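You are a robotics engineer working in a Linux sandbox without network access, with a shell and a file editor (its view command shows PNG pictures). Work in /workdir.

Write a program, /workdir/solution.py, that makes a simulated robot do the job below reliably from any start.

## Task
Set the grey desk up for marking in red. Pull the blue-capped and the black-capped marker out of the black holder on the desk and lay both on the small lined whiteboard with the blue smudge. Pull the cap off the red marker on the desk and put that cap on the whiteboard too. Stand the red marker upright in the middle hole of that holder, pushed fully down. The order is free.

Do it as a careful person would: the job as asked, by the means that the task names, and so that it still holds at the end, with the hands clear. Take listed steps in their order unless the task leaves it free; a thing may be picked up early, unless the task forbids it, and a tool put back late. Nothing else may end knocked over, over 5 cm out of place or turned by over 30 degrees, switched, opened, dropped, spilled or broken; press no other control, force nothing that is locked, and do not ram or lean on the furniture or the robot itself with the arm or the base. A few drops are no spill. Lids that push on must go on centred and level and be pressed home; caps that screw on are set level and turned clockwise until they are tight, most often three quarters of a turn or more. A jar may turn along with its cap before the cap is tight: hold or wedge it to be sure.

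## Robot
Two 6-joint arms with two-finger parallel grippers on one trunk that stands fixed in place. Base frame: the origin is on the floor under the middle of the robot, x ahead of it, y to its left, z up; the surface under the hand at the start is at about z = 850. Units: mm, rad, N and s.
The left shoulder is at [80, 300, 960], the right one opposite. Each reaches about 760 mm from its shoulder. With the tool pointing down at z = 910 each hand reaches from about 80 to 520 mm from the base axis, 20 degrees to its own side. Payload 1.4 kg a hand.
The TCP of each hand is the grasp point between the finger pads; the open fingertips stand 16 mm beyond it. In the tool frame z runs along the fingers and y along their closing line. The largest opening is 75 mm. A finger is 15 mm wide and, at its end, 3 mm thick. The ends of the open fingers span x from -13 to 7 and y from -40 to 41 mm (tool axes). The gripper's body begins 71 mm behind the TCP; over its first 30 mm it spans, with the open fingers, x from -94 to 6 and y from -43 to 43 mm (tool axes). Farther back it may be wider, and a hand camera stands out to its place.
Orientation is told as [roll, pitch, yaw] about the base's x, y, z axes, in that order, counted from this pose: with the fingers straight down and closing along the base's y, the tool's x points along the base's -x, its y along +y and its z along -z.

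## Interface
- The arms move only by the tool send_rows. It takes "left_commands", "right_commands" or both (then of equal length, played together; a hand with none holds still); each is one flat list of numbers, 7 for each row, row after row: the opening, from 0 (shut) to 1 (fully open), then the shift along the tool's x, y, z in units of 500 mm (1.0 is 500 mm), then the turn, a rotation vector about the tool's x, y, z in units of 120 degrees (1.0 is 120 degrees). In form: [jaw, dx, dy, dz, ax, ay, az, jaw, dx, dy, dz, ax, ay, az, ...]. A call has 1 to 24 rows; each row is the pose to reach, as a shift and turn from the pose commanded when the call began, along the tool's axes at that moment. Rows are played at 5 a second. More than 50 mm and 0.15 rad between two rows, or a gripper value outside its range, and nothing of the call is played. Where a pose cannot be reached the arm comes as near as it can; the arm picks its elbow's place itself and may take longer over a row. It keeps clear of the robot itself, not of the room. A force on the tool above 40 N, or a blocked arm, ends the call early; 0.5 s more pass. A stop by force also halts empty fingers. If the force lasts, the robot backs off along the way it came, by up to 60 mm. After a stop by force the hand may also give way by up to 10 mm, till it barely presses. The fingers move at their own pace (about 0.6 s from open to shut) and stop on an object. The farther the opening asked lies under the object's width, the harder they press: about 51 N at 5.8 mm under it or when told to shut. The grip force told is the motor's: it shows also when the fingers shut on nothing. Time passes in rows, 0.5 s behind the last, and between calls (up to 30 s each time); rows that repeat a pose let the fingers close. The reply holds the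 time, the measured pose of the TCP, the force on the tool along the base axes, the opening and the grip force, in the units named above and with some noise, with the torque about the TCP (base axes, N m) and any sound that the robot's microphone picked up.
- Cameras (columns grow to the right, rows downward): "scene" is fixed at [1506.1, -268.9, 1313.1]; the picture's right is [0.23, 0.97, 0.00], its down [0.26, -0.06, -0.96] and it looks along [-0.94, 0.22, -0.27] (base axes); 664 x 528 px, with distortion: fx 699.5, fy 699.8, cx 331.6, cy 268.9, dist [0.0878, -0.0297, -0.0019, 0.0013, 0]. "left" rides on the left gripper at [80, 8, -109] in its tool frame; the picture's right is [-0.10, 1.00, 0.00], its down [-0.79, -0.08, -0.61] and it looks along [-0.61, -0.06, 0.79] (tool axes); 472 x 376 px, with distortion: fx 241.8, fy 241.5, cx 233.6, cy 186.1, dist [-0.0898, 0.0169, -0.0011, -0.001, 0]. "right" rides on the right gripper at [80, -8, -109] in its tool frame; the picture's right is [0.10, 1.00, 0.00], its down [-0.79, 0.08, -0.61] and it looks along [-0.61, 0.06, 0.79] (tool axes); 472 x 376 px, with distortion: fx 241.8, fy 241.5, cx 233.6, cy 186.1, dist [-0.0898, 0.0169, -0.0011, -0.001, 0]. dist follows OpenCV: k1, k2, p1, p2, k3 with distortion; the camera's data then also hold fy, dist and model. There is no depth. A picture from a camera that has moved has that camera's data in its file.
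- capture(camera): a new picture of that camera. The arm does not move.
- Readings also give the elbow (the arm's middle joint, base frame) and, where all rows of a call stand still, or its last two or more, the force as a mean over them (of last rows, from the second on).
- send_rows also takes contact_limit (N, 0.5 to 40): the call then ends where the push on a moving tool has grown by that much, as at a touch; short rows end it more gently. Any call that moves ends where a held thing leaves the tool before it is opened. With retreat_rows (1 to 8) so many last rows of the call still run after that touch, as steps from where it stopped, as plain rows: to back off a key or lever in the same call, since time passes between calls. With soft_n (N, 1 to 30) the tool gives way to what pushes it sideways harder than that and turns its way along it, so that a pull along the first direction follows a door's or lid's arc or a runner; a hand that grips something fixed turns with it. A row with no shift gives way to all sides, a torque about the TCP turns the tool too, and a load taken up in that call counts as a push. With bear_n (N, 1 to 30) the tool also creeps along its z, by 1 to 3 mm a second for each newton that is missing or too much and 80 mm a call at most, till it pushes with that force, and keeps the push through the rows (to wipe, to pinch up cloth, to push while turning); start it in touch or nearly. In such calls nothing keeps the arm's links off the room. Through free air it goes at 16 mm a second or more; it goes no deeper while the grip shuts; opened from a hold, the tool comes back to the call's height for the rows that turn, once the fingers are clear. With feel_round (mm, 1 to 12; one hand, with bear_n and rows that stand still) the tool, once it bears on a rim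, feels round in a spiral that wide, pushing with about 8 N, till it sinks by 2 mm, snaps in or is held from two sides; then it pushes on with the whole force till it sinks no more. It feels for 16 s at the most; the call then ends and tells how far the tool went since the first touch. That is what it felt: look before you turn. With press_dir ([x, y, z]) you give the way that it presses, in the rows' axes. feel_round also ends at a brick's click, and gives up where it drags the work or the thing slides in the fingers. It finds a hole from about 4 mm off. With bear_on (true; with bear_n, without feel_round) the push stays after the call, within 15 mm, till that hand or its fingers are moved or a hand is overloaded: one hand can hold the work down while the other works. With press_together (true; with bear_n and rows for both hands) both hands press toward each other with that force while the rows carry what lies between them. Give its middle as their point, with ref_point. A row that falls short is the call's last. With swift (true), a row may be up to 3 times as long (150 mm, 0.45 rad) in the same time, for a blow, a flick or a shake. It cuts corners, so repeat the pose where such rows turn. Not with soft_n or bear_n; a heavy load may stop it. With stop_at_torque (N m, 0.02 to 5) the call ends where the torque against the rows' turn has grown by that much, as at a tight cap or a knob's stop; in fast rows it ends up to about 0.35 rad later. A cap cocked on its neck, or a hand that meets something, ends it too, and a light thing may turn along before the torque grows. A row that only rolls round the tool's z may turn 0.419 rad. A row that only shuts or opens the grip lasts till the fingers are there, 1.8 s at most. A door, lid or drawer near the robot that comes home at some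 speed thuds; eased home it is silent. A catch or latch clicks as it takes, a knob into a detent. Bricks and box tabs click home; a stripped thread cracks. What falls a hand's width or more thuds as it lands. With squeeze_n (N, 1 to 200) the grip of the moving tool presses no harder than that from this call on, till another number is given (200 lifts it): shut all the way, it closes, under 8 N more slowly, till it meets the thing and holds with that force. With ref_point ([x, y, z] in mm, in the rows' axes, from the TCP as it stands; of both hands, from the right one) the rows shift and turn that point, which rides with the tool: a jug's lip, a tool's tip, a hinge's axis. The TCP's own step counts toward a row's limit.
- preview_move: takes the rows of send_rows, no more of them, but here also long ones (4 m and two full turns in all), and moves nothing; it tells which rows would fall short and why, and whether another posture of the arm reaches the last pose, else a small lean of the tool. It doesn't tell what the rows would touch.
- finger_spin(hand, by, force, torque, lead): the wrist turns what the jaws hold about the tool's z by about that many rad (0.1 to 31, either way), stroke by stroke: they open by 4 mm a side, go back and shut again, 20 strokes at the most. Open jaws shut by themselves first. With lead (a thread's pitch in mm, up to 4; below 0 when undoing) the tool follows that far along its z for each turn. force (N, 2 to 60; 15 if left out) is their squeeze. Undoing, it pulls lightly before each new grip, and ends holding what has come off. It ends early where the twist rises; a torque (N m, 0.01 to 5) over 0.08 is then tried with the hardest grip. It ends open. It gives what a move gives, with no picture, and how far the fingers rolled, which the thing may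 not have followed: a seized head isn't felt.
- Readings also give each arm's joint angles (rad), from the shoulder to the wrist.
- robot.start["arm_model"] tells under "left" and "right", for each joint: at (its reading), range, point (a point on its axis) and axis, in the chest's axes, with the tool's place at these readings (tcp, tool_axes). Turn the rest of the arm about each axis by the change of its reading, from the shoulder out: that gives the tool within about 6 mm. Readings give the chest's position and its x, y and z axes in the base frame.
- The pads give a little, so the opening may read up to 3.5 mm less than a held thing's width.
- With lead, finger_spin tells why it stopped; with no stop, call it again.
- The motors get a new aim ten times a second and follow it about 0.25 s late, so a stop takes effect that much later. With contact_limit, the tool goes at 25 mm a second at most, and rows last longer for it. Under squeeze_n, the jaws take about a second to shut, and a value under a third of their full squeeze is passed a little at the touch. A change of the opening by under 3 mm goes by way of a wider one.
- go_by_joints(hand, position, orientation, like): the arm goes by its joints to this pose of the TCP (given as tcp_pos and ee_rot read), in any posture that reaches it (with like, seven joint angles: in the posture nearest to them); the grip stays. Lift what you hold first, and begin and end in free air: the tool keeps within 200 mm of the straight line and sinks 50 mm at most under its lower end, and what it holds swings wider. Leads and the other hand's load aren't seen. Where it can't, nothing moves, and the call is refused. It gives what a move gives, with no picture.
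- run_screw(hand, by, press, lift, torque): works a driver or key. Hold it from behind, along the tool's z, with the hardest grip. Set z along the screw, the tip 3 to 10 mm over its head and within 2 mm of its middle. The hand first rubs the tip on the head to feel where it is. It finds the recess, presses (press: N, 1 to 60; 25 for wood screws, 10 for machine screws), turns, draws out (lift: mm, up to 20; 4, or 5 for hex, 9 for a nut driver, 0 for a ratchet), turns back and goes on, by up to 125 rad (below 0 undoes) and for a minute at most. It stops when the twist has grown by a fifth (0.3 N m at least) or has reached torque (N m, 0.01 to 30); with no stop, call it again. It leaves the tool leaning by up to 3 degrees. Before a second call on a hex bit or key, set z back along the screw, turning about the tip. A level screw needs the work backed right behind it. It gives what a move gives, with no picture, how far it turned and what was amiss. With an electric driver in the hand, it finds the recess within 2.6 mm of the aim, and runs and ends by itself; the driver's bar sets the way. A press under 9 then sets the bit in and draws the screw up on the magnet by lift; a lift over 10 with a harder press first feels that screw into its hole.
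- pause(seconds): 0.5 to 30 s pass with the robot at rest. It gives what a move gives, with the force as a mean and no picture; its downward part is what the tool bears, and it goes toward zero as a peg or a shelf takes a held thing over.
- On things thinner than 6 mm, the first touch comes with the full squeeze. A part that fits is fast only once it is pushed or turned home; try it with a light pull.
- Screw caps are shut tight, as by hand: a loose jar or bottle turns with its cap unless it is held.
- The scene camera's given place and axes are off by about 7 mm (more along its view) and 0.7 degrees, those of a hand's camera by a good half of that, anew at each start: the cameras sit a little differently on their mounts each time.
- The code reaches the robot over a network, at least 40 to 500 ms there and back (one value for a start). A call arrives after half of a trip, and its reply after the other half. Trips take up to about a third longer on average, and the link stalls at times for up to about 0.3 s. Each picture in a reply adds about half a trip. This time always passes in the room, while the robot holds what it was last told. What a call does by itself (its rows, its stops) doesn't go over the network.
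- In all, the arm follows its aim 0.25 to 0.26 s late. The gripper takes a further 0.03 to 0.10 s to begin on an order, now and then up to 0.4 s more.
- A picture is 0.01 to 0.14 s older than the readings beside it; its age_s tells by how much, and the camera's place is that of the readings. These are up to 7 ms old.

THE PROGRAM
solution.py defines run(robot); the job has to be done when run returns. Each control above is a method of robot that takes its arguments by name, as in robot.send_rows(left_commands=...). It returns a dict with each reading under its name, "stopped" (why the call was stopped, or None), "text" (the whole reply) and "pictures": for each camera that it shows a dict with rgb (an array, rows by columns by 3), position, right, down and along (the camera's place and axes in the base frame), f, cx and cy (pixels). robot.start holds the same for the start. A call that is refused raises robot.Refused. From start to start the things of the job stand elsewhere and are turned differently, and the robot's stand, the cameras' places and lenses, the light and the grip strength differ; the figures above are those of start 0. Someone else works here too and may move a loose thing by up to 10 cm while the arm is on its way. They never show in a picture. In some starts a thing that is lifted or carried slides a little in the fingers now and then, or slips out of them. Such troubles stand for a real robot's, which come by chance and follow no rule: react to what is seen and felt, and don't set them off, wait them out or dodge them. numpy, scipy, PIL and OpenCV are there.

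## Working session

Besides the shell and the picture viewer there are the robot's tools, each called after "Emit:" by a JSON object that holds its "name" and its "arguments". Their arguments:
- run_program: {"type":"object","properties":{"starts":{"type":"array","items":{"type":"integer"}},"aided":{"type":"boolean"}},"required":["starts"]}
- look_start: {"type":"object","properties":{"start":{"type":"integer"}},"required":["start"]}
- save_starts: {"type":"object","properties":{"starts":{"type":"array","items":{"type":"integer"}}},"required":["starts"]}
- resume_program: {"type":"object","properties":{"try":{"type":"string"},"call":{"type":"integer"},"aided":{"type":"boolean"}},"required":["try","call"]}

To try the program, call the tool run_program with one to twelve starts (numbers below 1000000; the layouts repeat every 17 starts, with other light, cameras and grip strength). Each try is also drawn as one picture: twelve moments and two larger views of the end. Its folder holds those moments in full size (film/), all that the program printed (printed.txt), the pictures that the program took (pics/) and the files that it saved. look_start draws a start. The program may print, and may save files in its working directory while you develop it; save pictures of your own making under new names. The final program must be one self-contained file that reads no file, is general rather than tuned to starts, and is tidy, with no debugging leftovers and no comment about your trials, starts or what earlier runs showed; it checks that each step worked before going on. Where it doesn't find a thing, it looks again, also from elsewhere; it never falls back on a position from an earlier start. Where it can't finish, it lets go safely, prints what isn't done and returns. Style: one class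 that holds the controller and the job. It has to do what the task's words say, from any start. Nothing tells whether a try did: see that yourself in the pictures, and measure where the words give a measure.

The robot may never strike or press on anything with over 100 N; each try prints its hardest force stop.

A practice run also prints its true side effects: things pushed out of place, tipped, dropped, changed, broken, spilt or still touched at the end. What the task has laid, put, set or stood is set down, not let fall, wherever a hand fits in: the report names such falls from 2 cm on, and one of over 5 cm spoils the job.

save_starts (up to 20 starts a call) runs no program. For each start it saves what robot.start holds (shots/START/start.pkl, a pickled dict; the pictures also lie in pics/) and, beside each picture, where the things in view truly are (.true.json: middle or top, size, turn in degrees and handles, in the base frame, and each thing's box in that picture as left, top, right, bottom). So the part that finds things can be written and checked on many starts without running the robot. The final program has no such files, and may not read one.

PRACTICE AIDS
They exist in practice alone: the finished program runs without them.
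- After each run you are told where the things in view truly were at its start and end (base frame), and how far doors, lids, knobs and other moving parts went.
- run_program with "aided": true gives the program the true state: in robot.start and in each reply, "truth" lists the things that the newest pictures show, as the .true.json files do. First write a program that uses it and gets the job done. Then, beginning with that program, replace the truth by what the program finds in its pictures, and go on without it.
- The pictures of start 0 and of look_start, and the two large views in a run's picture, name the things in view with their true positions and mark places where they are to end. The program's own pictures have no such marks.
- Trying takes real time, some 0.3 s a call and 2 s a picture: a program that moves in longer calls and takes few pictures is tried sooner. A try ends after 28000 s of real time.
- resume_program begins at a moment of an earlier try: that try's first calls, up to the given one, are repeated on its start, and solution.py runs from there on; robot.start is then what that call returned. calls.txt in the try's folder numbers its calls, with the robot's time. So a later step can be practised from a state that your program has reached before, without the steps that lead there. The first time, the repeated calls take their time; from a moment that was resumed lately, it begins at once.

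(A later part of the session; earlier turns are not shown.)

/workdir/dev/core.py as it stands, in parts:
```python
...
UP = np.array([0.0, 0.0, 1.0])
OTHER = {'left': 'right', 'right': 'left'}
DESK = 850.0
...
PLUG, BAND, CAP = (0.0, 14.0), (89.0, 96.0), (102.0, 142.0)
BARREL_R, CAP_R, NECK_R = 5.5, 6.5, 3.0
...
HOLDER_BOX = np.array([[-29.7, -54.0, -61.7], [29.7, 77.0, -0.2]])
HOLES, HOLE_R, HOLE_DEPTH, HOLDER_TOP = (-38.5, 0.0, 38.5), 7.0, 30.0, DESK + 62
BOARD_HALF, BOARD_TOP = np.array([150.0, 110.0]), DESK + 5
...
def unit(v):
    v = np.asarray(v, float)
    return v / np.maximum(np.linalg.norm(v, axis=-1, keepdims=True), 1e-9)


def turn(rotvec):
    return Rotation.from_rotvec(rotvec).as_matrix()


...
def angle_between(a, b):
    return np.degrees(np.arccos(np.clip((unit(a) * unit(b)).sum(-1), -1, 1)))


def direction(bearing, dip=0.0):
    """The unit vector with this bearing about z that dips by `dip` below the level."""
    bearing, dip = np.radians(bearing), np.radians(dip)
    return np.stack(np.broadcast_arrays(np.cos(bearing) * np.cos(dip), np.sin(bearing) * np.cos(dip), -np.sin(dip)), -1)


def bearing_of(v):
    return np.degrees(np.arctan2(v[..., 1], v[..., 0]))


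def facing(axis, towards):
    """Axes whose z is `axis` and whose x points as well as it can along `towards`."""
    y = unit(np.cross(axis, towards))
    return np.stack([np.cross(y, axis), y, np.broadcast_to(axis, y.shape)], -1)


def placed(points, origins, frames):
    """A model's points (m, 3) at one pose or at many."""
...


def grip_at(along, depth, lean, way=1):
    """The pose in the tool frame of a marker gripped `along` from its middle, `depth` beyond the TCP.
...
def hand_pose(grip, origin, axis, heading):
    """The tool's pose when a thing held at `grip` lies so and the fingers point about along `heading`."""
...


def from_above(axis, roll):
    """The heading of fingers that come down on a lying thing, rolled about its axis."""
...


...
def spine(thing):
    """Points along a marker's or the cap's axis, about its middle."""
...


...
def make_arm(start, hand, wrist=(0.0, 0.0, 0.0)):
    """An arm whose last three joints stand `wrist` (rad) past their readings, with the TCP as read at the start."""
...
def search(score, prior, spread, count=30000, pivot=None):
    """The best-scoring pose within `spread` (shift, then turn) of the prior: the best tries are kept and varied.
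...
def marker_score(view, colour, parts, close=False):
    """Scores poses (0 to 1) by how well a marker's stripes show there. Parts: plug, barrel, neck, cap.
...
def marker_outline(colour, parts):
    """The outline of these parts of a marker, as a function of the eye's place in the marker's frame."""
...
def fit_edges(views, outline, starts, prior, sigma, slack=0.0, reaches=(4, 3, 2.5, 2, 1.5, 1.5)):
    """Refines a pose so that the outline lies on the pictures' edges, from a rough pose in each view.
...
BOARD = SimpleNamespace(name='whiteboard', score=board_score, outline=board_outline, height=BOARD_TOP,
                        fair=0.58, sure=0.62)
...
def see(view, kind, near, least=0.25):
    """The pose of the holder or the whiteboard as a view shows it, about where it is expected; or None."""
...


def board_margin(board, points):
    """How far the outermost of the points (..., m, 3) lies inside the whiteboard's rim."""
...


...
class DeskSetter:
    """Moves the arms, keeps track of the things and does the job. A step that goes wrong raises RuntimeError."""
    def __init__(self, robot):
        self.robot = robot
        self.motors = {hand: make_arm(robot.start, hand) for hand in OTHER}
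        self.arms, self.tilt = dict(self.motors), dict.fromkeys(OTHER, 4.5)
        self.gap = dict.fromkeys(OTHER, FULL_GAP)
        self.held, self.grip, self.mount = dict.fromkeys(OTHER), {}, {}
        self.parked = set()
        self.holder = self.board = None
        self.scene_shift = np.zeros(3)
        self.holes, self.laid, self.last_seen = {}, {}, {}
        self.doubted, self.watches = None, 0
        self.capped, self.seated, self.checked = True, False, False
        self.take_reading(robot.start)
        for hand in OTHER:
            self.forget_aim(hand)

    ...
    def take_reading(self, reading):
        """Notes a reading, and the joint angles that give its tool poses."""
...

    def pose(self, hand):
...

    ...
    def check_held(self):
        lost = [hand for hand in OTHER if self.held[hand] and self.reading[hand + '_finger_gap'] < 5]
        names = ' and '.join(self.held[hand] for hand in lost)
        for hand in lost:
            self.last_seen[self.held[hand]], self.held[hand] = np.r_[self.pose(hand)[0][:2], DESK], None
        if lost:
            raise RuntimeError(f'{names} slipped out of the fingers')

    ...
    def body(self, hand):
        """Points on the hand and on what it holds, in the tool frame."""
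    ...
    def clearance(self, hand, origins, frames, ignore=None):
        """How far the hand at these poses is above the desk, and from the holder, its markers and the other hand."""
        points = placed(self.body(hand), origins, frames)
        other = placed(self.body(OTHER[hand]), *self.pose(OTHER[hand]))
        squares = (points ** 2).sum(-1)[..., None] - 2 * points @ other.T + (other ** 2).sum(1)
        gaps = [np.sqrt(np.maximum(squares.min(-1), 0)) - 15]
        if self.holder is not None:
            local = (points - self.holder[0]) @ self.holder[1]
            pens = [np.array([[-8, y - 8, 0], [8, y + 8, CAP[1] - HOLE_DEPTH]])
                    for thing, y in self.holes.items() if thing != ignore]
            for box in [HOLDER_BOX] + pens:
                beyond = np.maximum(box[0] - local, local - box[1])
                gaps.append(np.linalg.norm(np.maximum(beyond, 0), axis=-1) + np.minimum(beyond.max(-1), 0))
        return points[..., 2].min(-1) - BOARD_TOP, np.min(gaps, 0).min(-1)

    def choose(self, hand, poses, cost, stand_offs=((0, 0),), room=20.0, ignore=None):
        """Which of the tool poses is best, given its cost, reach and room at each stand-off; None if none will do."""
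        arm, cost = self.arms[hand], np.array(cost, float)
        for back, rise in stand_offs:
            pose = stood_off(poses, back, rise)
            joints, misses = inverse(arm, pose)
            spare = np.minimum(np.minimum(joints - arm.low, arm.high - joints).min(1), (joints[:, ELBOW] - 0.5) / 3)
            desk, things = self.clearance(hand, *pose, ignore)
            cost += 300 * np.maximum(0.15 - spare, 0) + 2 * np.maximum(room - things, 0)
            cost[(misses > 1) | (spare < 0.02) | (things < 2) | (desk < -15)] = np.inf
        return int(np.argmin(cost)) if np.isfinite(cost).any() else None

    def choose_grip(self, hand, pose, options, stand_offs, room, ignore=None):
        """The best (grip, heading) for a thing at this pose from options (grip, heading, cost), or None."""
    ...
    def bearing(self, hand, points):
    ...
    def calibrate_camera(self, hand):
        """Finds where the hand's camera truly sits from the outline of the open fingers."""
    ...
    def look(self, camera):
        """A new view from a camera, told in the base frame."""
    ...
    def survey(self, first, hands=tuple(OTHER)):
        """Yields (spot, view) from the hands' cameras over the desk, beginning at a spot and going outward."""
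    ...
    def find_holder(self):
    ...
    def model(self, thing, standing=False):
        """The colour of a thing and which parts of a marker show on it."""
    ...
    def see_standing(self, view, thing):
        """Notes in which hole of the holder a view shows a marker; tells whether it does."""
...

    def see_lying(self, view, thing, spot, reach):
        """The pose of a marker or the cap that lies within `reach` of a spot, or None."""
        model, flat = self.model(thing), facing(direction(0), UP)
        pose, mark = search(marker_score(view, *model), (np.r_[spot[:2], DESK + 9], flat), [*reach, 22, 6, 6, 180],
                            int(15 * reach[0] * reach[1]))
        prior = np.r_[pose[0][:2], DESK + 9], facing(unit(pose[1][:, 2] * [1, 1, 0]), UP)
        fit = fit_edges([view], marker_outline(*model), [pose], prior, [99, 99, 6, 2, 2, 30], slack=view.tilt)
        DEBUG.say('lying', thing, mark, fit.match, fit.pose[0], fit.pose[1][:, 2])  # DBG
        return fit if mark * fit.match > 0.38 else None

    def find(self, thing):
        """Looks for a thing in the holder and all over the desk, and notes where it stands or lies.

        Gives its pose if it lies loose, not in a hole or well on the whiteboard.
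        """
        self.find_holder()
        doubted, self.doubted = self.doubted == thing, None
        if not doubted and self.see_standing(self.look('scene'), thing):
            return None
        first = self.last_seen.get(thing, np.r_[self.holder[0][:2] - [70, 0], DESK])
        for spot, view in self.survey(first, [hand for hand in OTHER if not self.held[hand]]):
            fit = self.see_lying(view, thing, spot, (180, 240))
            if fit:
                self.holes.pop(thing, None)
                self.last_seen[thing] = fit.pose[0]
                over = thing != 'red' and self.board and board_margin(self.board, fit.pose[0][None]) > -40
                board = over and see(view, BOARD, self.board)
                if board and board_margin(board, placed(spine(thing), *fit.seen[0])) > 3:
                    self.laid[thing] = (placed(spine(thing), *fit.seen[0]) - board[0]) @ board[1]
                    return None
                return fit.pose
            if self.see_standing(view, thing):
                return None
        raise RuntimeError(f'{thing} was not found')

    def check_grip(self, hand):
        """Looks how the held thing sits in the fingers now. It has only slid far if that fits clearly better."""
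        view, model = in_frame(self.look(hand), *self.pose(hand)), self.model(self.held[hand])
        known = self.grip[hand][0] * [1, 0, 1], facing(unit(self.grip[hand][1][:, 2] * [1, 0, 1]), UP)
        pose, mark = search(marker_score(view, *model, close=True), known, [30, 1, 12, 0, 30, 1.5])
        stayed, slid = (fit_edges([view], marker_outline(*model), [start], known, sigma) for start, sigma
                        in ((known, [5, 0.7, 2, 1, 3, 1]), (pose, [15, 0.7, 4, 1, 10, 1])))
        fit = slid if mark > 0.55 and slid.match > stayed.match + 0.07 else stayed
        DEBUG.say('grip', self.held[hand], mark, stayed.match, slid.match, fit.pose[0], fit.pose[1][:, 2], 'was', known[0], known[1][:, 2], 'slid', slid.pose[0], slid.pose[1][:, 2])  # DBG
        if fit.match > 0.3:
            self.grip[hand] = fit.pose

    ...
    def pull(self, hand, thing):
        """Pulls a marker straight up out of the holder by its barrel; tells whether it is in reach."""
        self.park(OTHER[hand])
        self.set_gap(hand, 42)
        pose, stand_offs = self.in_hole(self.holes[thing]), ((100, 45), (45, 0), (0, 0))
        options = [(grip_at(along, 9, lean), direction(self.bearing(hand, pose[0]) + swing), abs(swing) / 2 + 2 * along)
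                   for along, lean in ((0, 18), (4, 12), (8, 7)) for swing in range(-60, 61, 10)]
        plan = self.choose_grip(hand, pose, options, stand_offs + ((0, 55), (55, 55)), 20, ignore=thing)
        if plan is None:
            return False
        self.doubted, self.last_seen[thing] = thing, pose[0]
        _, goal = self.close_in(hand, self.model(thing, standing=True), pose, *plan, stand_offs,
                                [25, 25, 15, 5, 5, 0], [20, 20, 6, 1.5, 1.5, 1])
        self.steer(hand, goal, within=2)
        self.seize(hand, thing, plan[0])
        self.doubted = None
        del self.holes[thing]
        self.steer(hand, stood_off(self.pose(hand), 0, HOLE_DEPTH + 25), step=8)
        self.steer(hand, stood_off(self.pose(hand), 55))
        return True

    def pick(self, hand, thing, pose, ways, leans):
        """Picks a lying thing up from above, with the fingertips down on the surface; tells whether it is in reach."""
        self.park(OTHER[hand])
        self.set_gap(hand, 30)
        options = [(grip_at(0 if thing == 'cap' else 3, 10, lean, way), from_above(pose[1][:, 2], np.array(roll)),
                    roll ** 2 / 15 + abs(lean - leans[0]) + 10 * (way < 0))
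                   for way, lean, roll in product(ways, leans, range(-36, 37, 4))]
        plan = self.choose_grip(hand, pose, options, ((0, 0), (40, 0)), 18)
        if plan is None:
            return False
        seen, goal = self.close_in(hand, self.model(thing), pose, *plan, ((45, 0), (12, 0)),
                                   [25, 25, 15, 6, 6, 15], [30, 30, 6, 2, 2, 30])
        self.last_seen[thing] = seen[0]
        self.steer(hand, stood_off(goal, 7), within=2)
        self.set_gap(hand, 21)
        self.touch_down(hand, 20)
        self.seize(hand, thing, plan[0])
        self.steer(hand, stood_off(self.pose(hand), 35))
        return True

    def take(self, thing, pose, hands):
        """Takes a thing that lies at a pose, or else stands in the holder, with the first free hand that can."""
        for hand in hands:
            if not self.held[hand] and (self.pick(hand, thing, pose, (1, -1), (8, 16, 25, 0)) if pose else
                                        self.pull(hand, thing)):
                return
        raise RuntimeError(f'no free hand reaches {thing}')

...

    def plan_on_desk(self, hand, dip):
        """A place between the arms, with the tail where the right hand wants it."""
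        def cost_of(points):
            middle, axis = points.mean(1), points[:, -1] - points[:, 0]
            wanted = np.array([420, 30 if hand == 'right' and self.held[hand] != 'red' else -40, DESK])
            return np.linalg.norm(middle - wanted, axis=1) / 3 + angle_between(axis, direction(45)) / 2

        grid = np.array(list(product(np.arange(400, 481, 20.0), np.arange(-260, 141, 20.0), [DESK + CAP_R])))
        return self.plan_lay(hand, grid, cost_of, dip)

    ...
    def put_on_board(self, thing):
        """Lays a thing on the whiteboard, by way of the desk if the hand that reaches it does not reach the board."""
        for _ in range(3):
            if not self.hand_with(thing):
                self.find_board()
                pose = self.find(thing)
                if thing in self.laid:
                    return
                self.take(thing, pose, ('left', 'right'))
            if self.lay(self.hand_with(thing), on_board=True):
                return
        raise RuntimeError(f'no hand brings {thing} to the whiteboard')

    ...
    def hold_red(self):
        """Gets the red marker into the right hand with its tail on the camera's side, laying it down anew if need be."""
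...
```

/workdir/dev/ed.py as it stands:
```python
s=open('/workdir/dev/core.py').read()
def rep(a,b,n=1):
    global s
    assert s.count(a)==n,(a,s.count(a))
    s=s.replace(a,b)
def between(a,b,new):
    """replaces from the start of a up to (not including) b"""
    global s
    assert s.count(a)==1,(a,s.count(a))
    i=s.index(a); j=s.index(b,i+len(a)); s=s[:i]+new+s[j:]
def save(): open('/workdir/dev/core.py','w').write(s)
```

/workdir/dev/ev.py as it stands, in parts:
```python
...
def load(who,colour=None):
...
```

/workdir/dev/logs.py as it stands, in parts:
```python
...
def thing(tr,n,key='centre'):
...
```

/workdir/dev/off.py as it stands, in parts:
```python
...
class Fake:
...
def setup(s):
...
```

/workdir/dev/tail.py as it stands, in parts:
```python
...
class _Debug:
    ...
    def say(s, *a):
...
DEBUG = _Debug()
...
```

```bash
cd /workdir/dev; cat p18.py; python3 p18.py '01[5-7]*' | cut -c1-200 | head -60; cat p11.py | head -30
```

```text
"""moved things and slides in the logs"""
import glob,re,sys,numpy as np
num=lambda t:np.array([float(x) for x in re.findall(r'-?\d+\.?\d*(?:e-?\d+)?',t)])
for f in sorted(glob.glob('/workdir/runs/%s_*/debug.txt'%sys.argv[1])):
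    out=[]; first={}; n='0'
    for l in open(f):
        m=re.match(r'\[(\d+)\]',l)
        if m: n=m[1]
        m=re.match(r'\s+T (lap whiteboard|desk marker holder) \[(.*?)\]',l)
        if m:
            p=num(m[2]); q=first.setdefault(m[1],p)
            if np.linalg.norm(p-q)>6: out.append('%s@%s moved %s'%(m[1],n,p-q)); first[m[1]]=p
        m=re.match(r'\[\d+\] grip (\w+) (\S+) (\S+) (\S+) \[(.*?)\] \[(.*?)\] was \[(.*?)\] \[(.*?)\]',l)
        if m:
            d=num(m[5])-num(m[7]); a=np.degrees(np.arccos(min(1,num(m[6])@num(m[8])/np.linalg.norm(num(m[6]))/np.linalg.norm(num(m[8])))))
            if np.linalg.norm(d)>5.5 or a>7 or max(float(m[3]),float(m[4]))<0.3: out.append('%s@%s d%s %.0fdeg (%s %s %s)'%(m[1],n,d.round(),a,m[2],m[3],m[4]))
    print(f.split('/')[-2],'; '.join(out)[:400])
015_start102 blue@40 d[-7.  0. -0.] 2deg (0.95 0.18 0.62)
015_start103 
015_start106 
015_start107 
015_start108 
015_start109 
015_start98 
015_start99 
016_start110 black@68 d[-5.  0.  2.] 1deg (0.81 0.44 0.65)
016_start111 
016_start112 black@71 d[-5. -0.  6.] 2deg (0.84 0.58 0.86)
016_start113 
016_start114 cap@171 d[-3.  0. -0.] 0deg (0.97 0.13 0.16)
016_start115 blue@35 d[-5. -0.  4.] 1deg (0.95 0.43 0.67)
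016_start116 
016_start117 
016_start118 blue@36 d[-6. -0.  2.] 3deg (0.95 0.33 0.59); cap@108 d[-2.  0.  1.] 2deg (0.97 0.28 0.22)
016_start119 black@66 d[-4.  0.  4.] 1deg (0.84 0.84 0.56)
016_start120 
016_start121 
017_start1001 
017_start10019 
017_start11021 
017_start12023 black@63 d[-1.  0.  1.] 1deg (0.84 0.10 0.08); black@66 d[ 7. -1.  4.] 31deg (0.84 0.28 0.52)
017_start2003 
017_start3005 blue@36 d[-5.  0.  2.] 4deg (0.94 0.33 0.61)
017_start4007 blue@37 d[-6. -0.  2.] 3deg (0.96 0.40 0.64)
017_start5009 
017_start6011 black@62 d[-5.  0.  1.] 2deg (0.80 0.09 0.46)
017_start7013 
017_start8015 
017_start9017 
"""which hand and grip pulls, per layout"""
from off import *
class Stop(Exception): pass
for s in range(17):
  out=[]
  for w in ((0,0,0),(-5,0,0),(5,0,0)):
    D,tr=setup(s); D.holes={'blue':38.5,'black':-38.5}
    for h in OTHER: D.arms[h]=make_arm(D.robot.start,h,np.radians(w))
    D.park=lambda h:None; D.set_gap=lambda h,g:D.gap.__setitem__(h,g)
    def ci(hand,model,pose,grip,heading,*a):
        q=inverse(D.arms[hand],hand_pose(grip,pose[0],UP,heading))[0]
        out.append('%s l%d s%d e%.2f w%.2f'%(hand[0],round(np.degrees(np.arcsin(-grip[1][2,2]))),round(bearing_of(heading)-D.bearing(hand,pose[0])),q[2],q[3])); raise Stop
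    D.close_in=ci
    for th in ('blue','black'):
        try: D.take(th,None,('left','right'))
        except Stop: pass
        except RuntimeError: out.append('NONE')
        del D.holes[th]
  print(s,D.holder[0][:2],' | '.join(out))
print(D.motors['left'].low,D.motors['left'].high)
```

```bash
cd /workdir; for s in 140 143; do echo "#### $s"; grep -v '^\[[0-9]*\] steer' runs/018_start$s/debug.txt | grep -v -E '\] (standing|wrist|mount|holder|whiteboard|travel)' | cut -c1-120 | awk '/FAULT/{f++} f>=2' | head -22; done; for s in 141 142; do echo "#### $s"; cat runs/018_start$s/printed.txt | cut -c1-120; done
```

```text
#### 140
   FAULT [151] open red stand_red travel 0 0.9
   !! [151] heard: thud
        T red marker [669.0, -126.0, 855.0] yaw 153.0 tilt 90
Could not stand red in the middle hole: red slipped out of the fingers.
[151] ===== stand red in the middle hole
[157] lying red 0.76 0.37 [ 672.79 -115.55  858.11] [ 0.42  0.91 -0.  ]
[161] lying red 0.00 0.00 [ 640.2  -196.87  859.  ] [-0.85  0.52  0.  ]
[164] lying red 0.76 0.37 [ 676.97 -118.73  858.23] [ 0.5   0.87 -0.  ]
[166] lying red 0.68 0.00 [ 600.99 -170.78  859.01] [ 0.97 -0.24  0.  ]
[169] lying red 0.00 0.00 [649.31  -0.5  859.  ] [-0.85  0.52  0.  ]
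[172] lying red 0.76 0.31 [ 695.62 -202.62  858.79] [ 0.9  -0.44 -0.  ]
[175] lying red 0.74 0.28 [361.64 156.71 853.91] [-0.31 -0.95  0.02]
[178] lying red 0.00 0.00 [ 479.31 -440.5   859.  ] [-0.85  0.52  0.  ]
[181] lying red 0.00 0.00 [649.31 219.5  859.  ] [-0.85  0.52  0.  ]
[183] lying red 0.75 0.18 [352.45 158.73 857.39] [-0.43 -0.9   0.02]
Could not stand red in the middle hole: red was not found.
[183] ===== stand red in the middle hole
[188] lying red 0.76 0.37 [ 675.74 -117.18  858.13] [ 0.46  0.89 -0.  ]
[191] lying red 0.00 0.00 [ 640.2  -196.87  859.  ] [-0.85  0.52  0.  ]
[194] lying red 0.76 0.37 [ 675.46 -117.72  858.14] [ 0.46  0.89 -0.  ]
[196] lying red 0.62 0.00 [ 587.81 -170.39  859.  ] [ 0.97 -0.25 -0.  ]
[199] lying red 0.00 0.00 [649.31  -0.5  859.  ] [-0.85  0.52  0.  ]
#### 143
   FAULT [149] open red stand_red steer 0 0.9
        T red marker [583.0, -79.0, 917.0] yaw -90.0 tilt 90
Could not stand red in the middle hole: red slipped out of the fingers.
[150] ===== stand red in the middle hole
[156] lying red 0.91 0.64 [643.29 -55.04 866.97] [ 1.   -0.06  0.04]
[160] lying red 0.73 0.42 [668.01 -51.79 860.54] [ 1.   -0.04  0.01]
[164] lying red 0.82 0.48 [ 678.11 -147.95  855.66] [ 0.99 -0.13 -0.02]
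Could not stand red in the middle hole: no free hand reaches red.
[168] ===== stand red in the middle hole
[173] lying red 0.75 0.42 [776.34 -28.48 861.88] [ 1.   -0.03 -0.  ]
[177] lying red 0.85 0.72 [614.57 -62.34 878.98] [ 1.   -0.08  0.05]
[181] lying red 0.74 0.28 [ 567.13 -113.21  861.45] [-0.08 -1.   -0.01]
[185] lying red 0.87 0.90 [600.5  -94.72 875.02] [0.99 0.12 0.05]
Could not stand red in the middle hole: no free hand reaches red.
[188] ===== lay black on the whiteboard
[194] lying black 0.96 0.77 [ 605.2  -218.19  852.4 ] [ 0.82 -0.57  0.03]
Could not lay black on the whiteboard: no free hand reaches black.
[196] ===== lay black on the whiteboard
[202] lying black 0.96 0.79 [ 605.74 -217.32  852.42] [ 0.82 -0.57  0.03]
Could not lay black on the whiteboard: no free hand reaches black.
[204] ===== lay black on the whiteboard
[210] lying black 0.97 0.78 [ 605.49 -218.52  852.71] [ 0.82 -0.57  0.03]
#### 141
   FAULT [93] red pick steer 0 0.9
Could not pull the cap off red: red slipped out of the fingers.
   !! [125] heard: pop
   FAULT [126] cap uncap steer 0 0.5
   !! [126] heard: thud
Could not pull the cap off red: cap slipped out of the fingers.
Could not lay cap on the whiteboard: no free hand reaches cap.
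Could not lay cap on the whiteboard: no free hand reaches cap.
Could not lay cap on the whiteboard: no free hand reaches cap.
The desk is set up.
calls 220 pictures 85 real s 713 cpu 42
#### 142
   FAULT [39] blue lay travel 0 0.4
Could not lay blue on the whiteboard: blue slipped out of the fingers.
Could not lay blue on the whiteboard: the fingers missed blue (gap 0 mm).
Could not lay blue on the whiteboard: no free hand reaches blue.
   FAULT [121] red uncap travel 0 1.0
   !! [121] heard: thud
Could not pull the cap off red: red slipped out of the fingers.
   !! [152] heard: pop
The desk is set up.
calls 239 pictures 84 real s 721 cpu 43
```

```bash
cd /workdir/dev; cat > p25.py <<'EOF'
"""pick workspace"""
from off import *
D,tr=setup(0); D.holes={}
print(np.degrees(D.motors['left'].low).round(),np.degrees(D.motors['left'].high).round(), D.motors['left'].points.round())
H=D.holder; D.holder=None
D.clearance=lambda hand,o,f,ignore=None:(placed(D.body(hand),o,f)[...,2].min(-1)-BOARD_TOP,np.full(len(o),99.))
for h in OTHER: D.gap[h]=30
def feas(hand,p,ax,leans,rolls,skews,ways=(1,-1)):
    opts=[]
    for way,lean,roll,sk in product(ways,leans,rolls,skews):
        a=turn(np.radians(sk)*UP)@ax
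        opts.append(hand_pose(grip_at(3,10,lean,way),p,a,from_above(a,np.array(roll))))
    poses=tuple(map(np.array,zip(*opts)))
    return D.choose(hand,poses,np.zeros(len(opts)),((0,0),(40,0)),18) is not None
for name,a in dict(now=((8,16,25,0),range(-36,37,12),[0]),lean=((0,12,25,40,55,-20,-40),range(-24,25,12),[0]),skew=((0,12,25,40,55,-20,-40),range(-24,25,12),[0,-45,45])).items():
    print(name)
    for x in range(340,741,50):
        print(x,' '.join('%d'%sum(any(feas(h,np.array([x,y,856.]),direction(b),*a) for h in OTHER) for b in range(0,180,30)) for y in range(0,401,80)),flush=True)
EOF
time python3 p25.py
```

```text
[-148.  -88.    2.  -88.    2. -118.] [173. 118. 175.  88. 178. 118.] [[  60.  300.  919.]
 [  80.  300.  960.]
 [ 198.  300. 1196.]
 [ 440.  302. 1127.]
 [ 480.  302. 1053.]
 [ 441.  302. 1017.]]
now
340 6 6 6 6 6 6
390 6 6 6 6 6 6
440 6 6 6 6 6 6
490 6 6 6 6 6 6
540 5 5 5 5 5 4
590 5 5 4 4 4 4
640 5 3 2 3 3 3
690 2 2 2 3 3 2
740 0 0 0 2 2 1
lean
340 6 6 6 6 6 6
390 6 6 6 6 6 6
440 6 6 6 6 6 6
490 6 6 6 6 6 6
540 6 6 6 6 6 6
590 6 6 6 6 6 6
640 6 6 6 6 6 6
690 0 2 4 5 5 5
740 0 0 0 0 0 0
skew
340 6 6 6 6 6 6
390 6 6 6 6 6 6
440 6 6 6 6 6 6
490 6 6 6 6 6 6
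540 6 6 6 6 6 6
590 6 6 6 6 6 6
640 6 6 6 6 6 6
690 0 6 6 6 6 6
740 0 0 0 0 0 0
real	1m30.016s
user	1m29.184s
sys	0m0.152s
```

```bash
cd /workdir; s=142; cut -c1-150 runs/018_start$s/debug.txt | awk '/FAULT/{f++} f>=1' | head -42; s=137;  grep -B16 -A6 'missed red' runs/018_start$s/debug.txt | cut -c1-150 | head -40
```

```text
   FAULT [39] blue lay travel 0 0.4
        T blue marker [561.0, 72.0, 860.0] yaw -148.0 tilt 90
Could not lay blue on the whiteboard: blue slipped out of the fingers.
[39] ===== lay blue on the whiteboard
[40] whiteboard 0.85 [461.75 188.7  856.19] 87.25
[41] holder 0.68 [546.22 -82.37 912.97] -0.29
[42] holder 0.68 [546.46 -82.36 913.13] -0.29
[42] standing blue 0 None [  0.   38.5 -38.5]
[44] travel left [ 381.11  199.76 1034.28] err [-0.45  1.98  0.47] route 0 35.65 83.39
[45] lying blue 0.91 0.66 [563.22  68.7  859.02] [ 0.52 -0.85 -0.  ]
[45] whiteboard 0.88 [466.19 189.7  853.36] 86.78
[47] travel left [440. 300. 980.] err [ 1.43 -1.54  2.5 ] route 0 97.49 249.01
[50] travel right [536.85  55.98 905.67] err [ 1.52 -0.89 -1.48] route 89 27.40 37.50
[51] close_in blue 0.97 0.54 [564.43  69.66 868.33] [ 0.51 -0.86  0.02] skew [-0.47 -0.65 -0.  ]
[52] steer right [552.56  66.73 886.89] err [-1.54 -2.11  1.21] 0.00
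[53] close_in blue 0.99 0.54 [563.82  67.47 868.79] [ 0.49 -0.87  0.04] skew [ 0.45 -1.41  0.93]
[54] steer right [554.1   66.07 882.98] err [1.56 0.82 2.18] 0.00
[55] steer right [554.1   66.07 882.98] err [ 1.16  0.72 -0.01] 0.01
[57] steer right [555.15  66.1  878.17] err [-0.21 -0.69  1.11] 0.02
[58] steer right [555.15  66.1  874.17] err [-0.21 -0.39  4.81] 0.02
        T blue marker [563.0, 73.0, 860.0] yaw -148.0 tilt 90
Could not lay blue on the whiteboard: the fingers missed blue (gap 0 mm).
[61] steer right [533.35  55.95 934.08] err [-1.3  -1.62 -5.66] 0.00
[61] ===== lay blue on the whiteboard
[62] whiteboard 0.78 [462.06 188.3  856.58] 87.19
[63] holder 0.67 [546.2  -82.36 912.98] -0.25
[64] holder 0.67 [546.11 -82.37 912.89] -0.27
[64] standing blue 0 None [  0.   38.5 -38.5]
[65] travel right [ 440. -300.  980.] err [1.69 0.32 2.74] route 66 48.82 31.54
[67] travel left [ 464.56  104.78 1040.02] err [-0.05  0.65 -1.17] route 6 98.81 148.24
[68] lying blue 0.99 0.72 [575.09  65.01 852.28] [ 0.51 -0.86  0.02]
[68] whiteboard 0.34 [480.61 156.37 836.34] 86.63
[70] travel left [440. 300. 980.] err [0.27 0.46 2.27] route 6 97.49 155.53
Could not lay blue on the whiteboard: no free hand reaches blue.
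[71] ===== lay black on the whiteboard
[72] whiteboard 0.89 [461.6  188.49 856.22] 87.17
[73] holder 0.68 [546.27 -82.37 913.01] -0.30
[74] holder 0.68 [546.44 -82.37 913.11] -0.28
[74] standing black 0.91 -38.50 [ 0.  38.5]
[76] travel left [ 468.03  -52.63 1031.68] err [ 2.18 -0.98 -1.51] route 0 98.81 78.97
[77] close_in black 1.00 0.76 [ 548.04 -120.77  956.34] [ 0.01 -0.01  1.  ] skew [0.17 0.26 0.02]
[78] steer left [509.6  -87.14 973.88] err [-2.55  0.69 -0.84] 0.00
[84] travel right [ 416.03 -183.34  913.06] err [ 1.62 -0.74 -0.5 ] route 51 40.82 21.88
[85] close_in red 1.00 0.78 [ 420.57 -194.89  854.89] [-0.31  0.95  0.03] skew [ 0.3  0.1 -0. ]
[86] steer right [ 417.36 -189.91  876.75] err [ 5.47 -0.09  8.9 ] 0.01
[87] close_in red 1.00 0.69 [ 419.94 -192.97  854.16] [-0.31  0.95  0.06] skew [-1.34 -0.52 -0.29]
[88] steer right [ 417.3  -188.77  871.2 ] err [ 5.25  0.24 12.32] 0.00
[89] steer right [ 417.3  -188.77  871.2 ] err [ 5.85 -0.34 11.16] 0.00
[90] steer right [ 417.3  -188.77  871.2 ] err [ 5.55  0.15 10.77] 0.00
        T red marker [419.0, -201.0, 856.0] yaw -164.0 tilt 89
[92] steer right [ 425.67 -187.11  878.04] err [ 1.02 -0.09  4.42] 0.00
[93] steer right [ 425.67 -187.11  874.04] err [1.53 0.12 7.92] 0.00
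        T lap whiteboard [462.0, 110.0, 852.0] yaw 2.0 tilt 0
        T desk marker holder [435.0, -68.0, 881.0] yaw -87.0 tilt 0
        T blue marker [436.0, 96.0, 861.0] yaw -32.0 tilt 89
        T lap whiteboard [462.0, 114.0, 852.0] yaw 3.0 tilt 0
        T black marker [504.0, 110.0, 861.0] yaw -28.0 tilt 89
        T desk marker holder [443.0, -64.0, 881.0] yaw -85.0 tilt 0
Could not pull the cap off red: the fingers missed red (gap 0 mm).
[97] steer right [ 417.24 -184.1   938.48] err [-13.85  -1.07 -25.48] 0.00
[97] ===== pull the cap off red
[98] holder 0.57 [440.94 -75.28 911.6 ] 4.91
[99] holder 0.59 [441.14 -75.4  911.69] 4.79
[99] standing red 0 None [-38.5   0.   38.5]
[101] travel right [ 337.66 -211.42 1040.44] err [0.01 0.9  2.25] route 2 40.78 23.65
[102] lying red 1.00 0.85 [ 422.46 -196.08  857.91] [-0.33  0.94  0.02]
[104] travel right [ 411.93 -188.83  911.97] err [-2.09 -0.02 -2.83] route 0 38.72 24.38
[105] close_in red 1.00 0.77 [ 418.89 -193.18  854.93] [-0.32  0.95  0.03] skew [0.26 0.12 0.  ]
[106] steer right [ 414.18 -188.77  876.65] err [ 2.44 -0.08  5.64] 0.01
[107] close_in red 1.00 0.68 [ 419.18 -195.67  854.89] [-0.31  0.95 -0.  ] skew [2.37 0.39 0.8 ]
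[108] steer right [ 415.23 -191.29  871.54] err [3.22 1.98 8.78] 0.00
[109] steer right [ 415.23 -191.29  871.54] err [4.4  1.04 6.98] 0.00
[110] steer right [ 415.23 -191.29  871.54] err [3.41 2.69 6.6 ] 0.00
[112] steer right [ 421.15 -188.56  874.38] err [0.82 0.01 4.03] 0.00
[113] steer right [ 421.15 -188.56  870.38] err [1.13 0.02 7.56] 0.00
        T blue marker [437.0, 102.0, 861.0] yaw -31.0 tilt 89
        T lap whiteboard [463.0, 120.0, 852.0] yaw 3.0 tilt 0
        T black marker [504.0, 116.0, 861.0] yaw -27.0 tilt 89
        T red marker [370.0, -224.0, 855.0] yaw -138.0 tilt 90
        T desk marker holder [452.0, -59.0, 881.0] yaw -82.0 tilt 0
Could not pull the cap off red: the fingers missed red (gap 0 mm).
[117] steer right [ 416.17 -185.8   933.71] err [ -7.73  -5.98 -20.43] 0.00
```

```bash
cd /workdir; python3 - <<'EOF'
import json,glob
for s in (0,1,2,5,8,14):
    f=glob.glob('shots/%d/pics/*scene*.true.json'%s)[0]
    T=json.load(open(f)); T=T if isinstance(T,list) else T.get('things',T)
    print(s,[(t['name'],t.get('centre') or t.get('top'),t.get('size')) for t in T if 'marker' not in t['name']][:12] if s==0 else [(t['name'],t.get('centre') or t.get('top'),t.get('size')) for t in T if 'desk' in t['name'] or 'table' in t['name']])
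EOF
```

```text
0 [('lap whiteboard', [463.0, 185.0, 852.0], [300.0, 220.0, 5.0]), ('lap whiteboard', [463.0, 185.0, 855.0], [280.0, 200.0]), ('board cleaner spray', [720.0, 505.0, 962.0], [99.0, 52.0, 225.0]), ('board eraser', [710.0, 65.0, 865.0], [125.0, 48.0, 30.0])]
1 [('desk marker holder second hole', [600.0, -131.0, 882.0], [14.0, 14.0]), ('desk marker holder', [600.0, -120.0, 881.0], [132.0, 60.0, 62.0])]
2 [('desk marker holder second hole', [550.0, -81.0, 882.0], [14.0, 14.0]), ('desk marker holder', [550.0, -70.0, 881.0], [132.0, 60.0, 62.0])]
5 [('desk marker holder second hole', [550.0, -81.0, 882.0], [14.0, 14.0]), ('desk marker holder', [550.0, -70.0, 881.0], [132.0, 60.0, 62.0])]
8 [('desk marker holder second hole', [600.0, -131.0, 882.0], [14.0, 14.0]), ('desk marker holder', [600.0, -120.0, 881.0], [132.0, 60.0, 62.0])]
14 [('desk marker holder second hole', [650.0, -81.0, 882.0], [14.0, 14.0]), ('desk marker holder', [650.0, -70.0, 881.0], [132.0, 60.0, 62.0])]
```

View /workdir/start0/pics/000_scene.png

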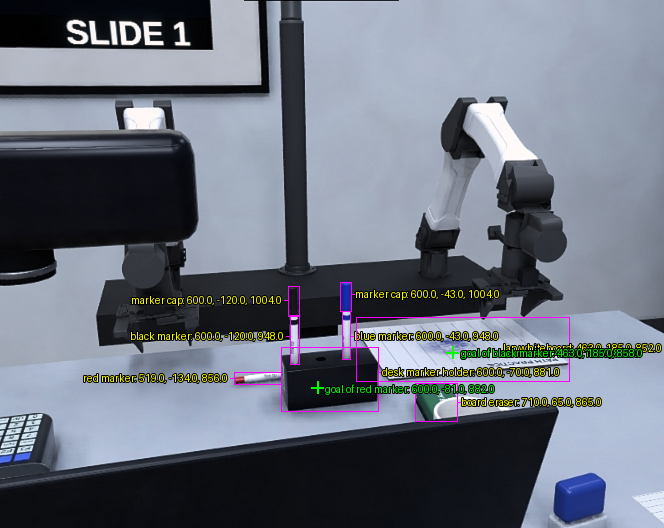

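```bash
cd /workdir/dev; cat > p26.py <<'EOF'
"""which grip picks red, and pulls, per layout"""
from off import *
class Stop(Exception): pass
for s in range(17):
  out=[]
  for w in ((0,0,0),(-5,0,0),(5,0,0)):
    D,tr=setup(s); D.holes={'blue':38.5,'black':-38.5}
    for h in OTHER: D.arms[h]=make_arm(D.robot.start,h,np.radians(w))
    D.park=lambda h:None; D.set_gap=lambda h,g:D.gap.__setitem__(h,g)
    def ci(hand,model,pose,grip,heading,*a):
        tool=hand_pose(grip,pose[0],pose[1][:,2],heading); c=D.clearance(hand,*tool,model[0])[1]
        out.append('%s l%d %s%d c%.0f'%(hand[0],round(np.degrees(np.arcsin(-grip[1][2,2]))),*(('r',round(angle_between(heading,-UP))) if model[0]=='red' else ('s',round(bearing_of(heading)-D.bearing(hand,pose[0])))),c)); raise Stop
    D.close_in=ci
    for th in ('blue','black'):
        try: D.take(th,None,('left','right'))
        except Stop: pass
        except RuntimeError: out.append('NONE')
        del D.holes[th]
    r=np.array(thing(tr,'red marker')[0]['centre']); D.find=lambda t:(r,facing(direction(90),UP))
    try: D.hold_red()
    except Stop: pass
  print(s,D.holder[0][:2],' | '.join(out))
EOF
python3 p26.py
```

```text
0 [600.  -81.5] l l18 s0 c35 | l l18 s0 c35 | r l15 r16 c22 | l l18 s0 c35 | l l18 s0 c35 | r l9 r16 c28 | l l18 s0 c35 | l l18 s0 c35 | r l15 r12 c18
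1 [ 600.  -131.5] l l18 s0 c35 | l l12 s0 c39 | r l15 r12 c18 | l l18 s0 c35 | l l7 s0 c38 | r l9 r12 c23 | l l18 s0 c35 | l l18 s0 c35 | r l15 r12 c18
2 [550.  -81.5] l l18 s0 c35 | l l18 s0 c35 | r l15 r12 c18 | l l18 s0 c35 | l l18 s0 c35 | r l15 r12 c18 | l l18 s0 c35 | l l18 s0 c35 | r l15 r12 c18
3 [550.  -81.5] l l18 s0 c35 | l l18 s0 c35 | r l15 r12 c18 | l l18 s0 c35 | l l18 s0 c35 | r l15 r12 c18 | l l18 s0 c35 | l l18 s0 c35 | r l15 r12 c18
4 [600.  -81.5] l l18 s0 c35 | l l18 s0 c35 | r l15 r16 c22 | l l18 s0 c35 | l l18 s0 c35 | r l9 r16 c28 | l l18 s0 c35 | l l18 s0 c35 | r l15 r12 c18
5 [550.  -81.5] l l18 s0 c35 | l l18 s0 c35 | r l15 r12 c18 | l l18 s0 c35 | l l18 s0 c35 | r l15 r12 c18 | l l18 s0 c35 | l l18 s0 c35 | r l15 r12 c18
6 [550.  -81.5] l l18 s0 c35 | l l18 s0 c35 | r l15 r12 c18 | l l18 s0 c35 | l l18 s0 c35 | r l15 r12 c18 | l l18 s0 c35 | l l18 s0 c35 | r l15 r12 c18
7 [550.  -81.5] l l18 s0 c35 | l l18 s0 c35 | r l15 r12 c18 | l l18 s0 c35 | l l18 s0 c35 | r l15 r12 c18 | l l18 s0 c35 | l l18 s0 c35 | r l15 r12 c18
8 [ 600.  -131.5] l l18 s0 c35 | l l12 s0 c39 | r l15 r12 c18 | l l18 s0 c35 | l l7 s0 c38 | r l9 r12 c23 | l l18 s0 c35 | l l18 s0 c35 | r l15 r12 c18
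9 [550.  -81.5] l l18 s0 c35 | l l18 s0 c35 | r l15 r12 c18 | l l18 s0 c35 | l l18 s0 c35 | r l15 r12 c18 | l l18 s0 c35 | l l18 s0 c35 | r l15 r12 c18
10 [ 600.  -131.5] l l18 s0 c35 | l l12 s0 c39 | r l15 r12 c18 | l l18 s0 c35 | l l7 s0 c38 | r l9 r12 c23 | l l18 s0 c35 | l l18 s0 c35 | r l15 r12 c18
11 [600.  -81.5] l l18 s0 c35 | l l18 s0 c35 | r l15 r16 c22 | l l18 s0 c35 | l l18 s0 c35 | r l9 r16 c28 | l l18 s0 c35 | l l18 s0 c35 | r l15 r12 c18
12 [600.  -81.5] l l18 s0 c35 | l l18 s0 c35 | r l15 r16 c22 | l l18 s0 c35 | l l18 s0 c35 | r l9 r16 c28 | l l18 s0 c35 | l l18 s0 c35 | r l15 r12 c18
13 [550.  -31.5] l l18 s0 c35 | l l18 s0 c35 | r l9 r12 c23 | l l18 s0 c35 | l l18 s0 c35 | r l9 r16 c28 | l l18 s0 c35 | l l18 s0 c35 | r l15 r12 c18
14 [650.  -81.5] l l18 s0 c35 | l l7 s0 c44 | r l9 r24 c33 | l l18 s0 c35 | l l7 s0 c44 | r l9 r28 c33 | l l18 s0 c35 | l l12 s0 c40 | r l9 r20 c32
15 [550.  -81.5] l l18 s0 c35 | l l18 s0 c35 | r l15 r12 c18 | l l18 s0 c35 | l l18 s0 c35 | r l15 r12 c18 | l l18 s0 c35 | l l18 s0 c35 | r l15 r12 c18
16 [600.  -31.5] l l18 s0 c35 | l l18 s0 c35 | r l9 r20 c32 | l l18 s0 c35 | l l18 s0 c35 | r l9 r24 c33 | l l18 s0 c35 | l l18 s0 c35 | r l9 r16 c28
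```

```bash
cd /workdir/dev; python3 - <<'EOF'
from ed import *
# clearance: named boxes, the holder can be left out
rep('''            pens = [np.array([[-8, y - 8, 0], [8, y + 8, CAP[1] - HOLE_DEPTH]])
                    for thing, y in self.holes.items() if thing != ignore]
            for box in [HOLDER_BOX] + pens:
                beyond''','''            boxes = {thing: np.array([[-8, y - 8, 0], [8, y + 8, CAP[1] - HOLE_DEPTH]]) for thing, y in self.holes.items()}
            for box in (box for name, box in {'holder': HOLDER_BOX, **boxes}.items() if name != ignore):
                beyond''')
rep("(things < 2) | (desk < -15)","(things < room / 3) | (desk < -15)")
# fallen things
rep('''        self.doubted, self.watches = None, 0
''','''        self.fallen, self.doubted, self.watches = set(), None, 0
''')
rep('''        for hand in lost:
            self.last_seen''','''        for hand in lost:
            self.fallen.add(self.held[hand])
            self.last_seen''')
between('    def see_lying(','    def check_grip(','''    def see_lying(self, view, thing, spot, reach):
        """The fit of a marker or the cap that lies on the desk within `reach` of a spot, or on the holder; or None."""
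        model, flat = self.model(thing), facing(direction(0), UP)
        score = marker_score(view, *model)
        places = [(np.r_[spot[:2], DESK + 9], reach), (self.holder[0] + self.holder[1] @ [0, 11, CAP_R], (30, 66))]
        (pose, mark), height = max(((search(score, (middle, flat), [*half, 22, 6, 6, 180], int(15 * np.prod(half))), middle[2])
                                    for middle, half in places), key=lambda found: found[0][1])
        prior = np.r_[pose[0][:2], height], facing(unit(pose[1][:, 2] * [1, 1, 0]), UP)
        fit = fit_edges([view], marker_outline(*model), [pose], prior, [99, 99, 6, 2, 2, 30], slack=view.tilt)
        DEBUG.say('lying', thing, mark, fit.match, fit.pose[0], fit.pose[1][:, 2])  # DBG
        return fit if mark * fit.match > 0.38 else None

    def find(self, thing):
        """Looks for a thing in the holder and all over the desk, and notes where it is. Gives its pose if it lies."""
        self.find_holder()
        doubted, self.doubted = self.doubted == thing, None
        if not doubted and self.see_standing(self.look('scene'), thing):
            return None
        first = self.last_seen.get(thing, np.r_[self.holder[0][:2] - [70, 0], DESK])
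        for spot, view in self.survey(first, [hand for hand in OTHER if not self.held[hand]]):
            fit = self.see_lying(view, thing, spot, (180, 240))
            if fit:
                self.holes.pop(thing, None)
                self.last_seen[thing], line = fit.pose[0], placed(spine(thing), *fit.seen[0])
                over = thing != 'red' and self.board and board_margin(self.board, fit.pose[0][None]) > -40
                board = over and see(view, BOARD, self.board)
                if board and board_margin(board, line) > 3:
                    self.laid[thing] = (line - board[0]) @ board[1]
                return fit.pose
            if self.see_standing(view, thing):
                return None
        raise RuntimeError(f'{thing} was not found')

''')
rep('''        plan = self.choose_grip(hand, pose, options, stand_offs + ((0, 55), (55, 55)), 20, ignore=thing)''',
'''        plan = self.choose_grip(hand, pose, options, stand_offs + ((0, 70), (55, 70)), 20, ignore=thing)''')
rep("0, HOLE_DEPTH + 25), step=8)","0, HOLE_DEPTH + 40), step=8)")
rep("range(-36, 37, 4))]\n        plan = self.choose_grip(hand, pose, options, ((0, 0), (40, 0)), 18)",
"range(-28, 29, 4))]\n        beneath = 'holder' if pose[0][2] > HOLDER_TOP - 20 else None\n        plan = self.choose_grip(hand, pose, options, ((0, 0), (40, 0)), 18, ignore=beneath)")
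rep('''        for hand in hands:
            if not self.held[hand] and (self.pick(hand, thing, pose, (1, -1), (8, 16, 25, 0)) if pose else
                                        self.pull(hand, thing)):
                return
''','''        for leans, hand in product(((8, 16, 25, 0), (25, 32, 39, -10, -20, -30, -39)), hands):
            if not self.held[hand] and (self.pick(hand, thing, pose, (1, -1), leans) if pose else self.pull(hand, thing)):
                return
''')
between('    def plan_on_desk(','        grid = np.array(list(product(np.arange(400','''    def plan_on_desk(self, hand, dip):
        """A place between the arms, across the right hand's line of reach."""
        def cost_of(points):
            middle, axis = points.mean(1), points[:, -1] - points[:, 0]
            wanted = np.array([420, 30 if hand == 'right' and self.held[hand] != 'red' else -70, DESK])
            across = angle_between(axis, direction(self.bearing('right', middle)))
            return np.linalg.norm(middle - wanted, axis=1) / 3 + np.abs(across - 85)

''')
rep('''        """Lays a thing on the whiteboard, by way of the desk if the hand that reaches it does not reach the board."""
''','''        """Lays a thing on the whiteboard, by way of the desk if the hand that reaches it does not reach the board.

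        What has fallen onto the whiteboard is taken up once more and laid properly.
        """
''')
rep('''                if thing in self.laid:
                    return
                self.take''','''                if thing in self.laid and thing not in self.fallen:
                    return
                self.fallen.discard(thing)
                self.laid.pop(thing, None)
                self.take''')
save()
EOF
python3 p26.py | awk '{print}' | cut -c1-150 | sed -n '2p;14,17p'
```

```text
1 [ 600.  -131.5] l l18 s0 c35 | l l12 s0 c39 | r l15 r12 c18 | l l18 s0 c35 | l l7 s0 c38 | r l9 r12 c23 | l l18 s0 c35 | l l12 s0 c37 | r l15 r12 c1
13 [550.  -31.5] l l18 s0 c35 | l l18 s0 c35 | r l9 r12 c23 | l l18 s0 c35 | l l18 s0 c35 | r l9 r16 c28 | l l18 s0 c35 | l l18 s0 c35 | r l15 r12 c18
14 [650.  -81.5] l l18 s0 c35 | l l7 s0 c44 | r l9 r24 c33 | l l12 s0 c40 | l l7 s0 c44 | r l9 r28 c33 | l l18 s0 c35 | l l12 s0 c40 | r l9 r20 c32
15 [550.  -81.5] l l18 s0 c35 | l l18 s0 c35 | r l15 r12 c18 | l l18 s0 c35 | l l18 s0 c35 | r l15 r12 c18 | l l18 s0 c35 | l l18 s0 c35 | r l15 r12 c
16 [600.  -31.5] l l18 s0 c35 | l l18 s0 c35 | r l9 r20 c32 | l l18 s0 c35 | l l18 s0 c35 | r l9 r24 c33 | l l18 s0 c35 | l l18 s0 c35 | r l9 r16 c28
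```

```bash
cd /workdir/dev; python3 - <<'EOF'
from ed import *
between('    def see_lying(','    def find(self','''    def see_lying(self, view, thing, spot, reach):
        """The fit of a marker or the cap that lies on the desk within `reach` of a spot, or on the holder; or None."""
        model, flat, fits = self.model(thing), facing(direction(0), UP), []
        top = self.holder[0] + self.holder[1] @ [0, HOLDER_BOX[:, 1].mean(), CAP_R]
        for middle, half in (np.r_[spot[:2], DESK + 9], reach), (top, (30, 66)):
            pose, mark = search(marker_score(view, *model), (middle, flat), [*half, 22, 6, 6, 180], 15 * half[0] * half[1])
            prior = np.r_[pose[0][:2], middle[2]], facing(unit(pose[1][:, 2] * [1, 1, 0]), UP)
            fit = fit_edges([view], marker_outline(*model), [pose], prior, [99, 99, 6, 2, 2, 30], slack=view.tilt)
            fits.append((mark * fit.match, fit))
            DEBUG.say('lying', thing, mark, fit.match, fit.pose[0], fit.pose[1][:, 2])  # DBG
        merit, fit = max(fits, key=itemgetter(0))
        return fit if merit > 0.38 else None

''')
save()
EOF
cat > p27.py <<'EOF'
"""p27.py RUN thing capped calls: see_lying on logged pictures, with the wrist of the log"""
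from off import *
import re,glob
def state(run):
    L=pickle.load(open(run+'/log.pkl','rb')); txt=open(run+'/debug.txt').read()
    D=DeskSetter(Fake(L[0][2])); out=DEBUG.out; DEBUG.out=open('/dev/null','w')
    for h in OTHER:
        D.calibrate_camera(h); w=re.findall(r'wrist %s \[(.*?)\]'%h,txt)[-1]
        D.arms[h]=make_arm(L[0][2],h,np.radians([float(x) for x in w.split()[:3]])); D.tilt[h]=1.5
    DEBUG.out=out
    h=np.array([float(x) for x in re.findall(r'\] holder 0\.[4-9]\d \[(.*?)\]',txt)[14].split()]); D.holder=(np.r_[h[:2],HOLDER_TOP],np.eye(3))
    return D,L,txt
def view_at(D,L,n):
    cam=L[n][1]['camera']; D.take_reading(L[n-1][2] if 'left_tcp_pos' in L[n-1][2] else D.reading); D.robot.capture=lambda **k:L[n][2]
    return D.look(cam)
if __name__=='__main__':
    D,L,txt=state('/workdir/runs/'+sys.argv[1]); D.capped=sys.argv[3]=='1'
    for n in map(int,sys.argv[4].split(',')):
        DEBUG.n=n; D.see_lying(view_at(D,L,n),sys.argv[2],D.holder[0]-[30,0,0],(180,240))
EOF
python3 p27.py 018_start143 red 0 156,160,164,173,177,181,185; python3 p27.py 018_start143 black 1 194,202; python3 p27.py 018_start140 red 0 157,164
```

```text
[156] lying red 0.73 0.56 [333.49 152.2  859.38] [-0.89 -0.45  0.  ]
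[156] lying red 1.00 0.76 [600.83 -70.99 911.22] [ 1.   -0.02  0.03]
[160] lying red 0.73 0.37 [500.91 -38.18 860.05] [-0.98  0.22 -0.  ]
[160] lying red 1.00 0.83 [596.23 -76.75 912.24] [ 1.   -0.02  0.03]
[164] lying red 0.82 0.49 [ 628.04 -126.05  862.45] [1.   0.07 0.01]
[164] lying red 0.97 0.82 [596.01 -91.1  911.59] [1.   0.04 0.03]
[173] lying red 0.74 0.45 [492.7  -19.02 860.86] [-1.    0.07 -0.01]
[173] lying red 1.00 0.76 [592.   -73.41 915.04] [ 1.   -0.02  0.02]
[177] lying red 0.85 0.42 [661.98 -41.31 861.12] [ 1.   -0.04  0.01]
[177] lying red 1.00 0.85 [595.54 -72.21 912.09] [ 1.   -0.02  0.03]
[181] lying red 0.74 0.25 [518.52 -87.24 859.48] [-0.81 -0.59 -0.  ]
[181] lying red 1.00 0.80 [597.56 -72.55 913.31] [ 1.   -0.02  0.03]
[185] lying red 0.87 0.90 [600.28 -94.46 875.18] [0.99 0.12 0.05]
[185] lying red 0.96 0.82 [597.58 -90.07 911.86] [1.   0.03 0.03]
[194] lying black 0.97 0.77 [ 605.2  -218.16  852.36] [ 0.82 -0.57  0.03]
[194] lying black 0.83 0.21 [585.25 -93.74 917.89] [-0.55 -0.83  0.02]
[202] lying black 0.96 0.79 [ 605.75 -217.3   852.43] [ 0.82 -0.57  0.03]
[202] lying black 0.83 0.23 [590.51 -87.84 914.98] [-0.56 -0.83  0.01]
[157] lying red 0.76 0.37 [ 672.77 -115.47  858.08] [ 0.42  0.91 -0.  ]
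[157] lying red 0.57 0.16 [ 616.23 -130.22  918.11] [ 0.74  0.68 -0.  ]
[164] lying red 0.76 0.39 [ 699.76 -167.47  859.58] [ 1.    0.09 -0.  ]
[164] lying red 0.48 0.17 [ 596.65 -119.76  918.22] [0.39 0.92 0.  ]
```

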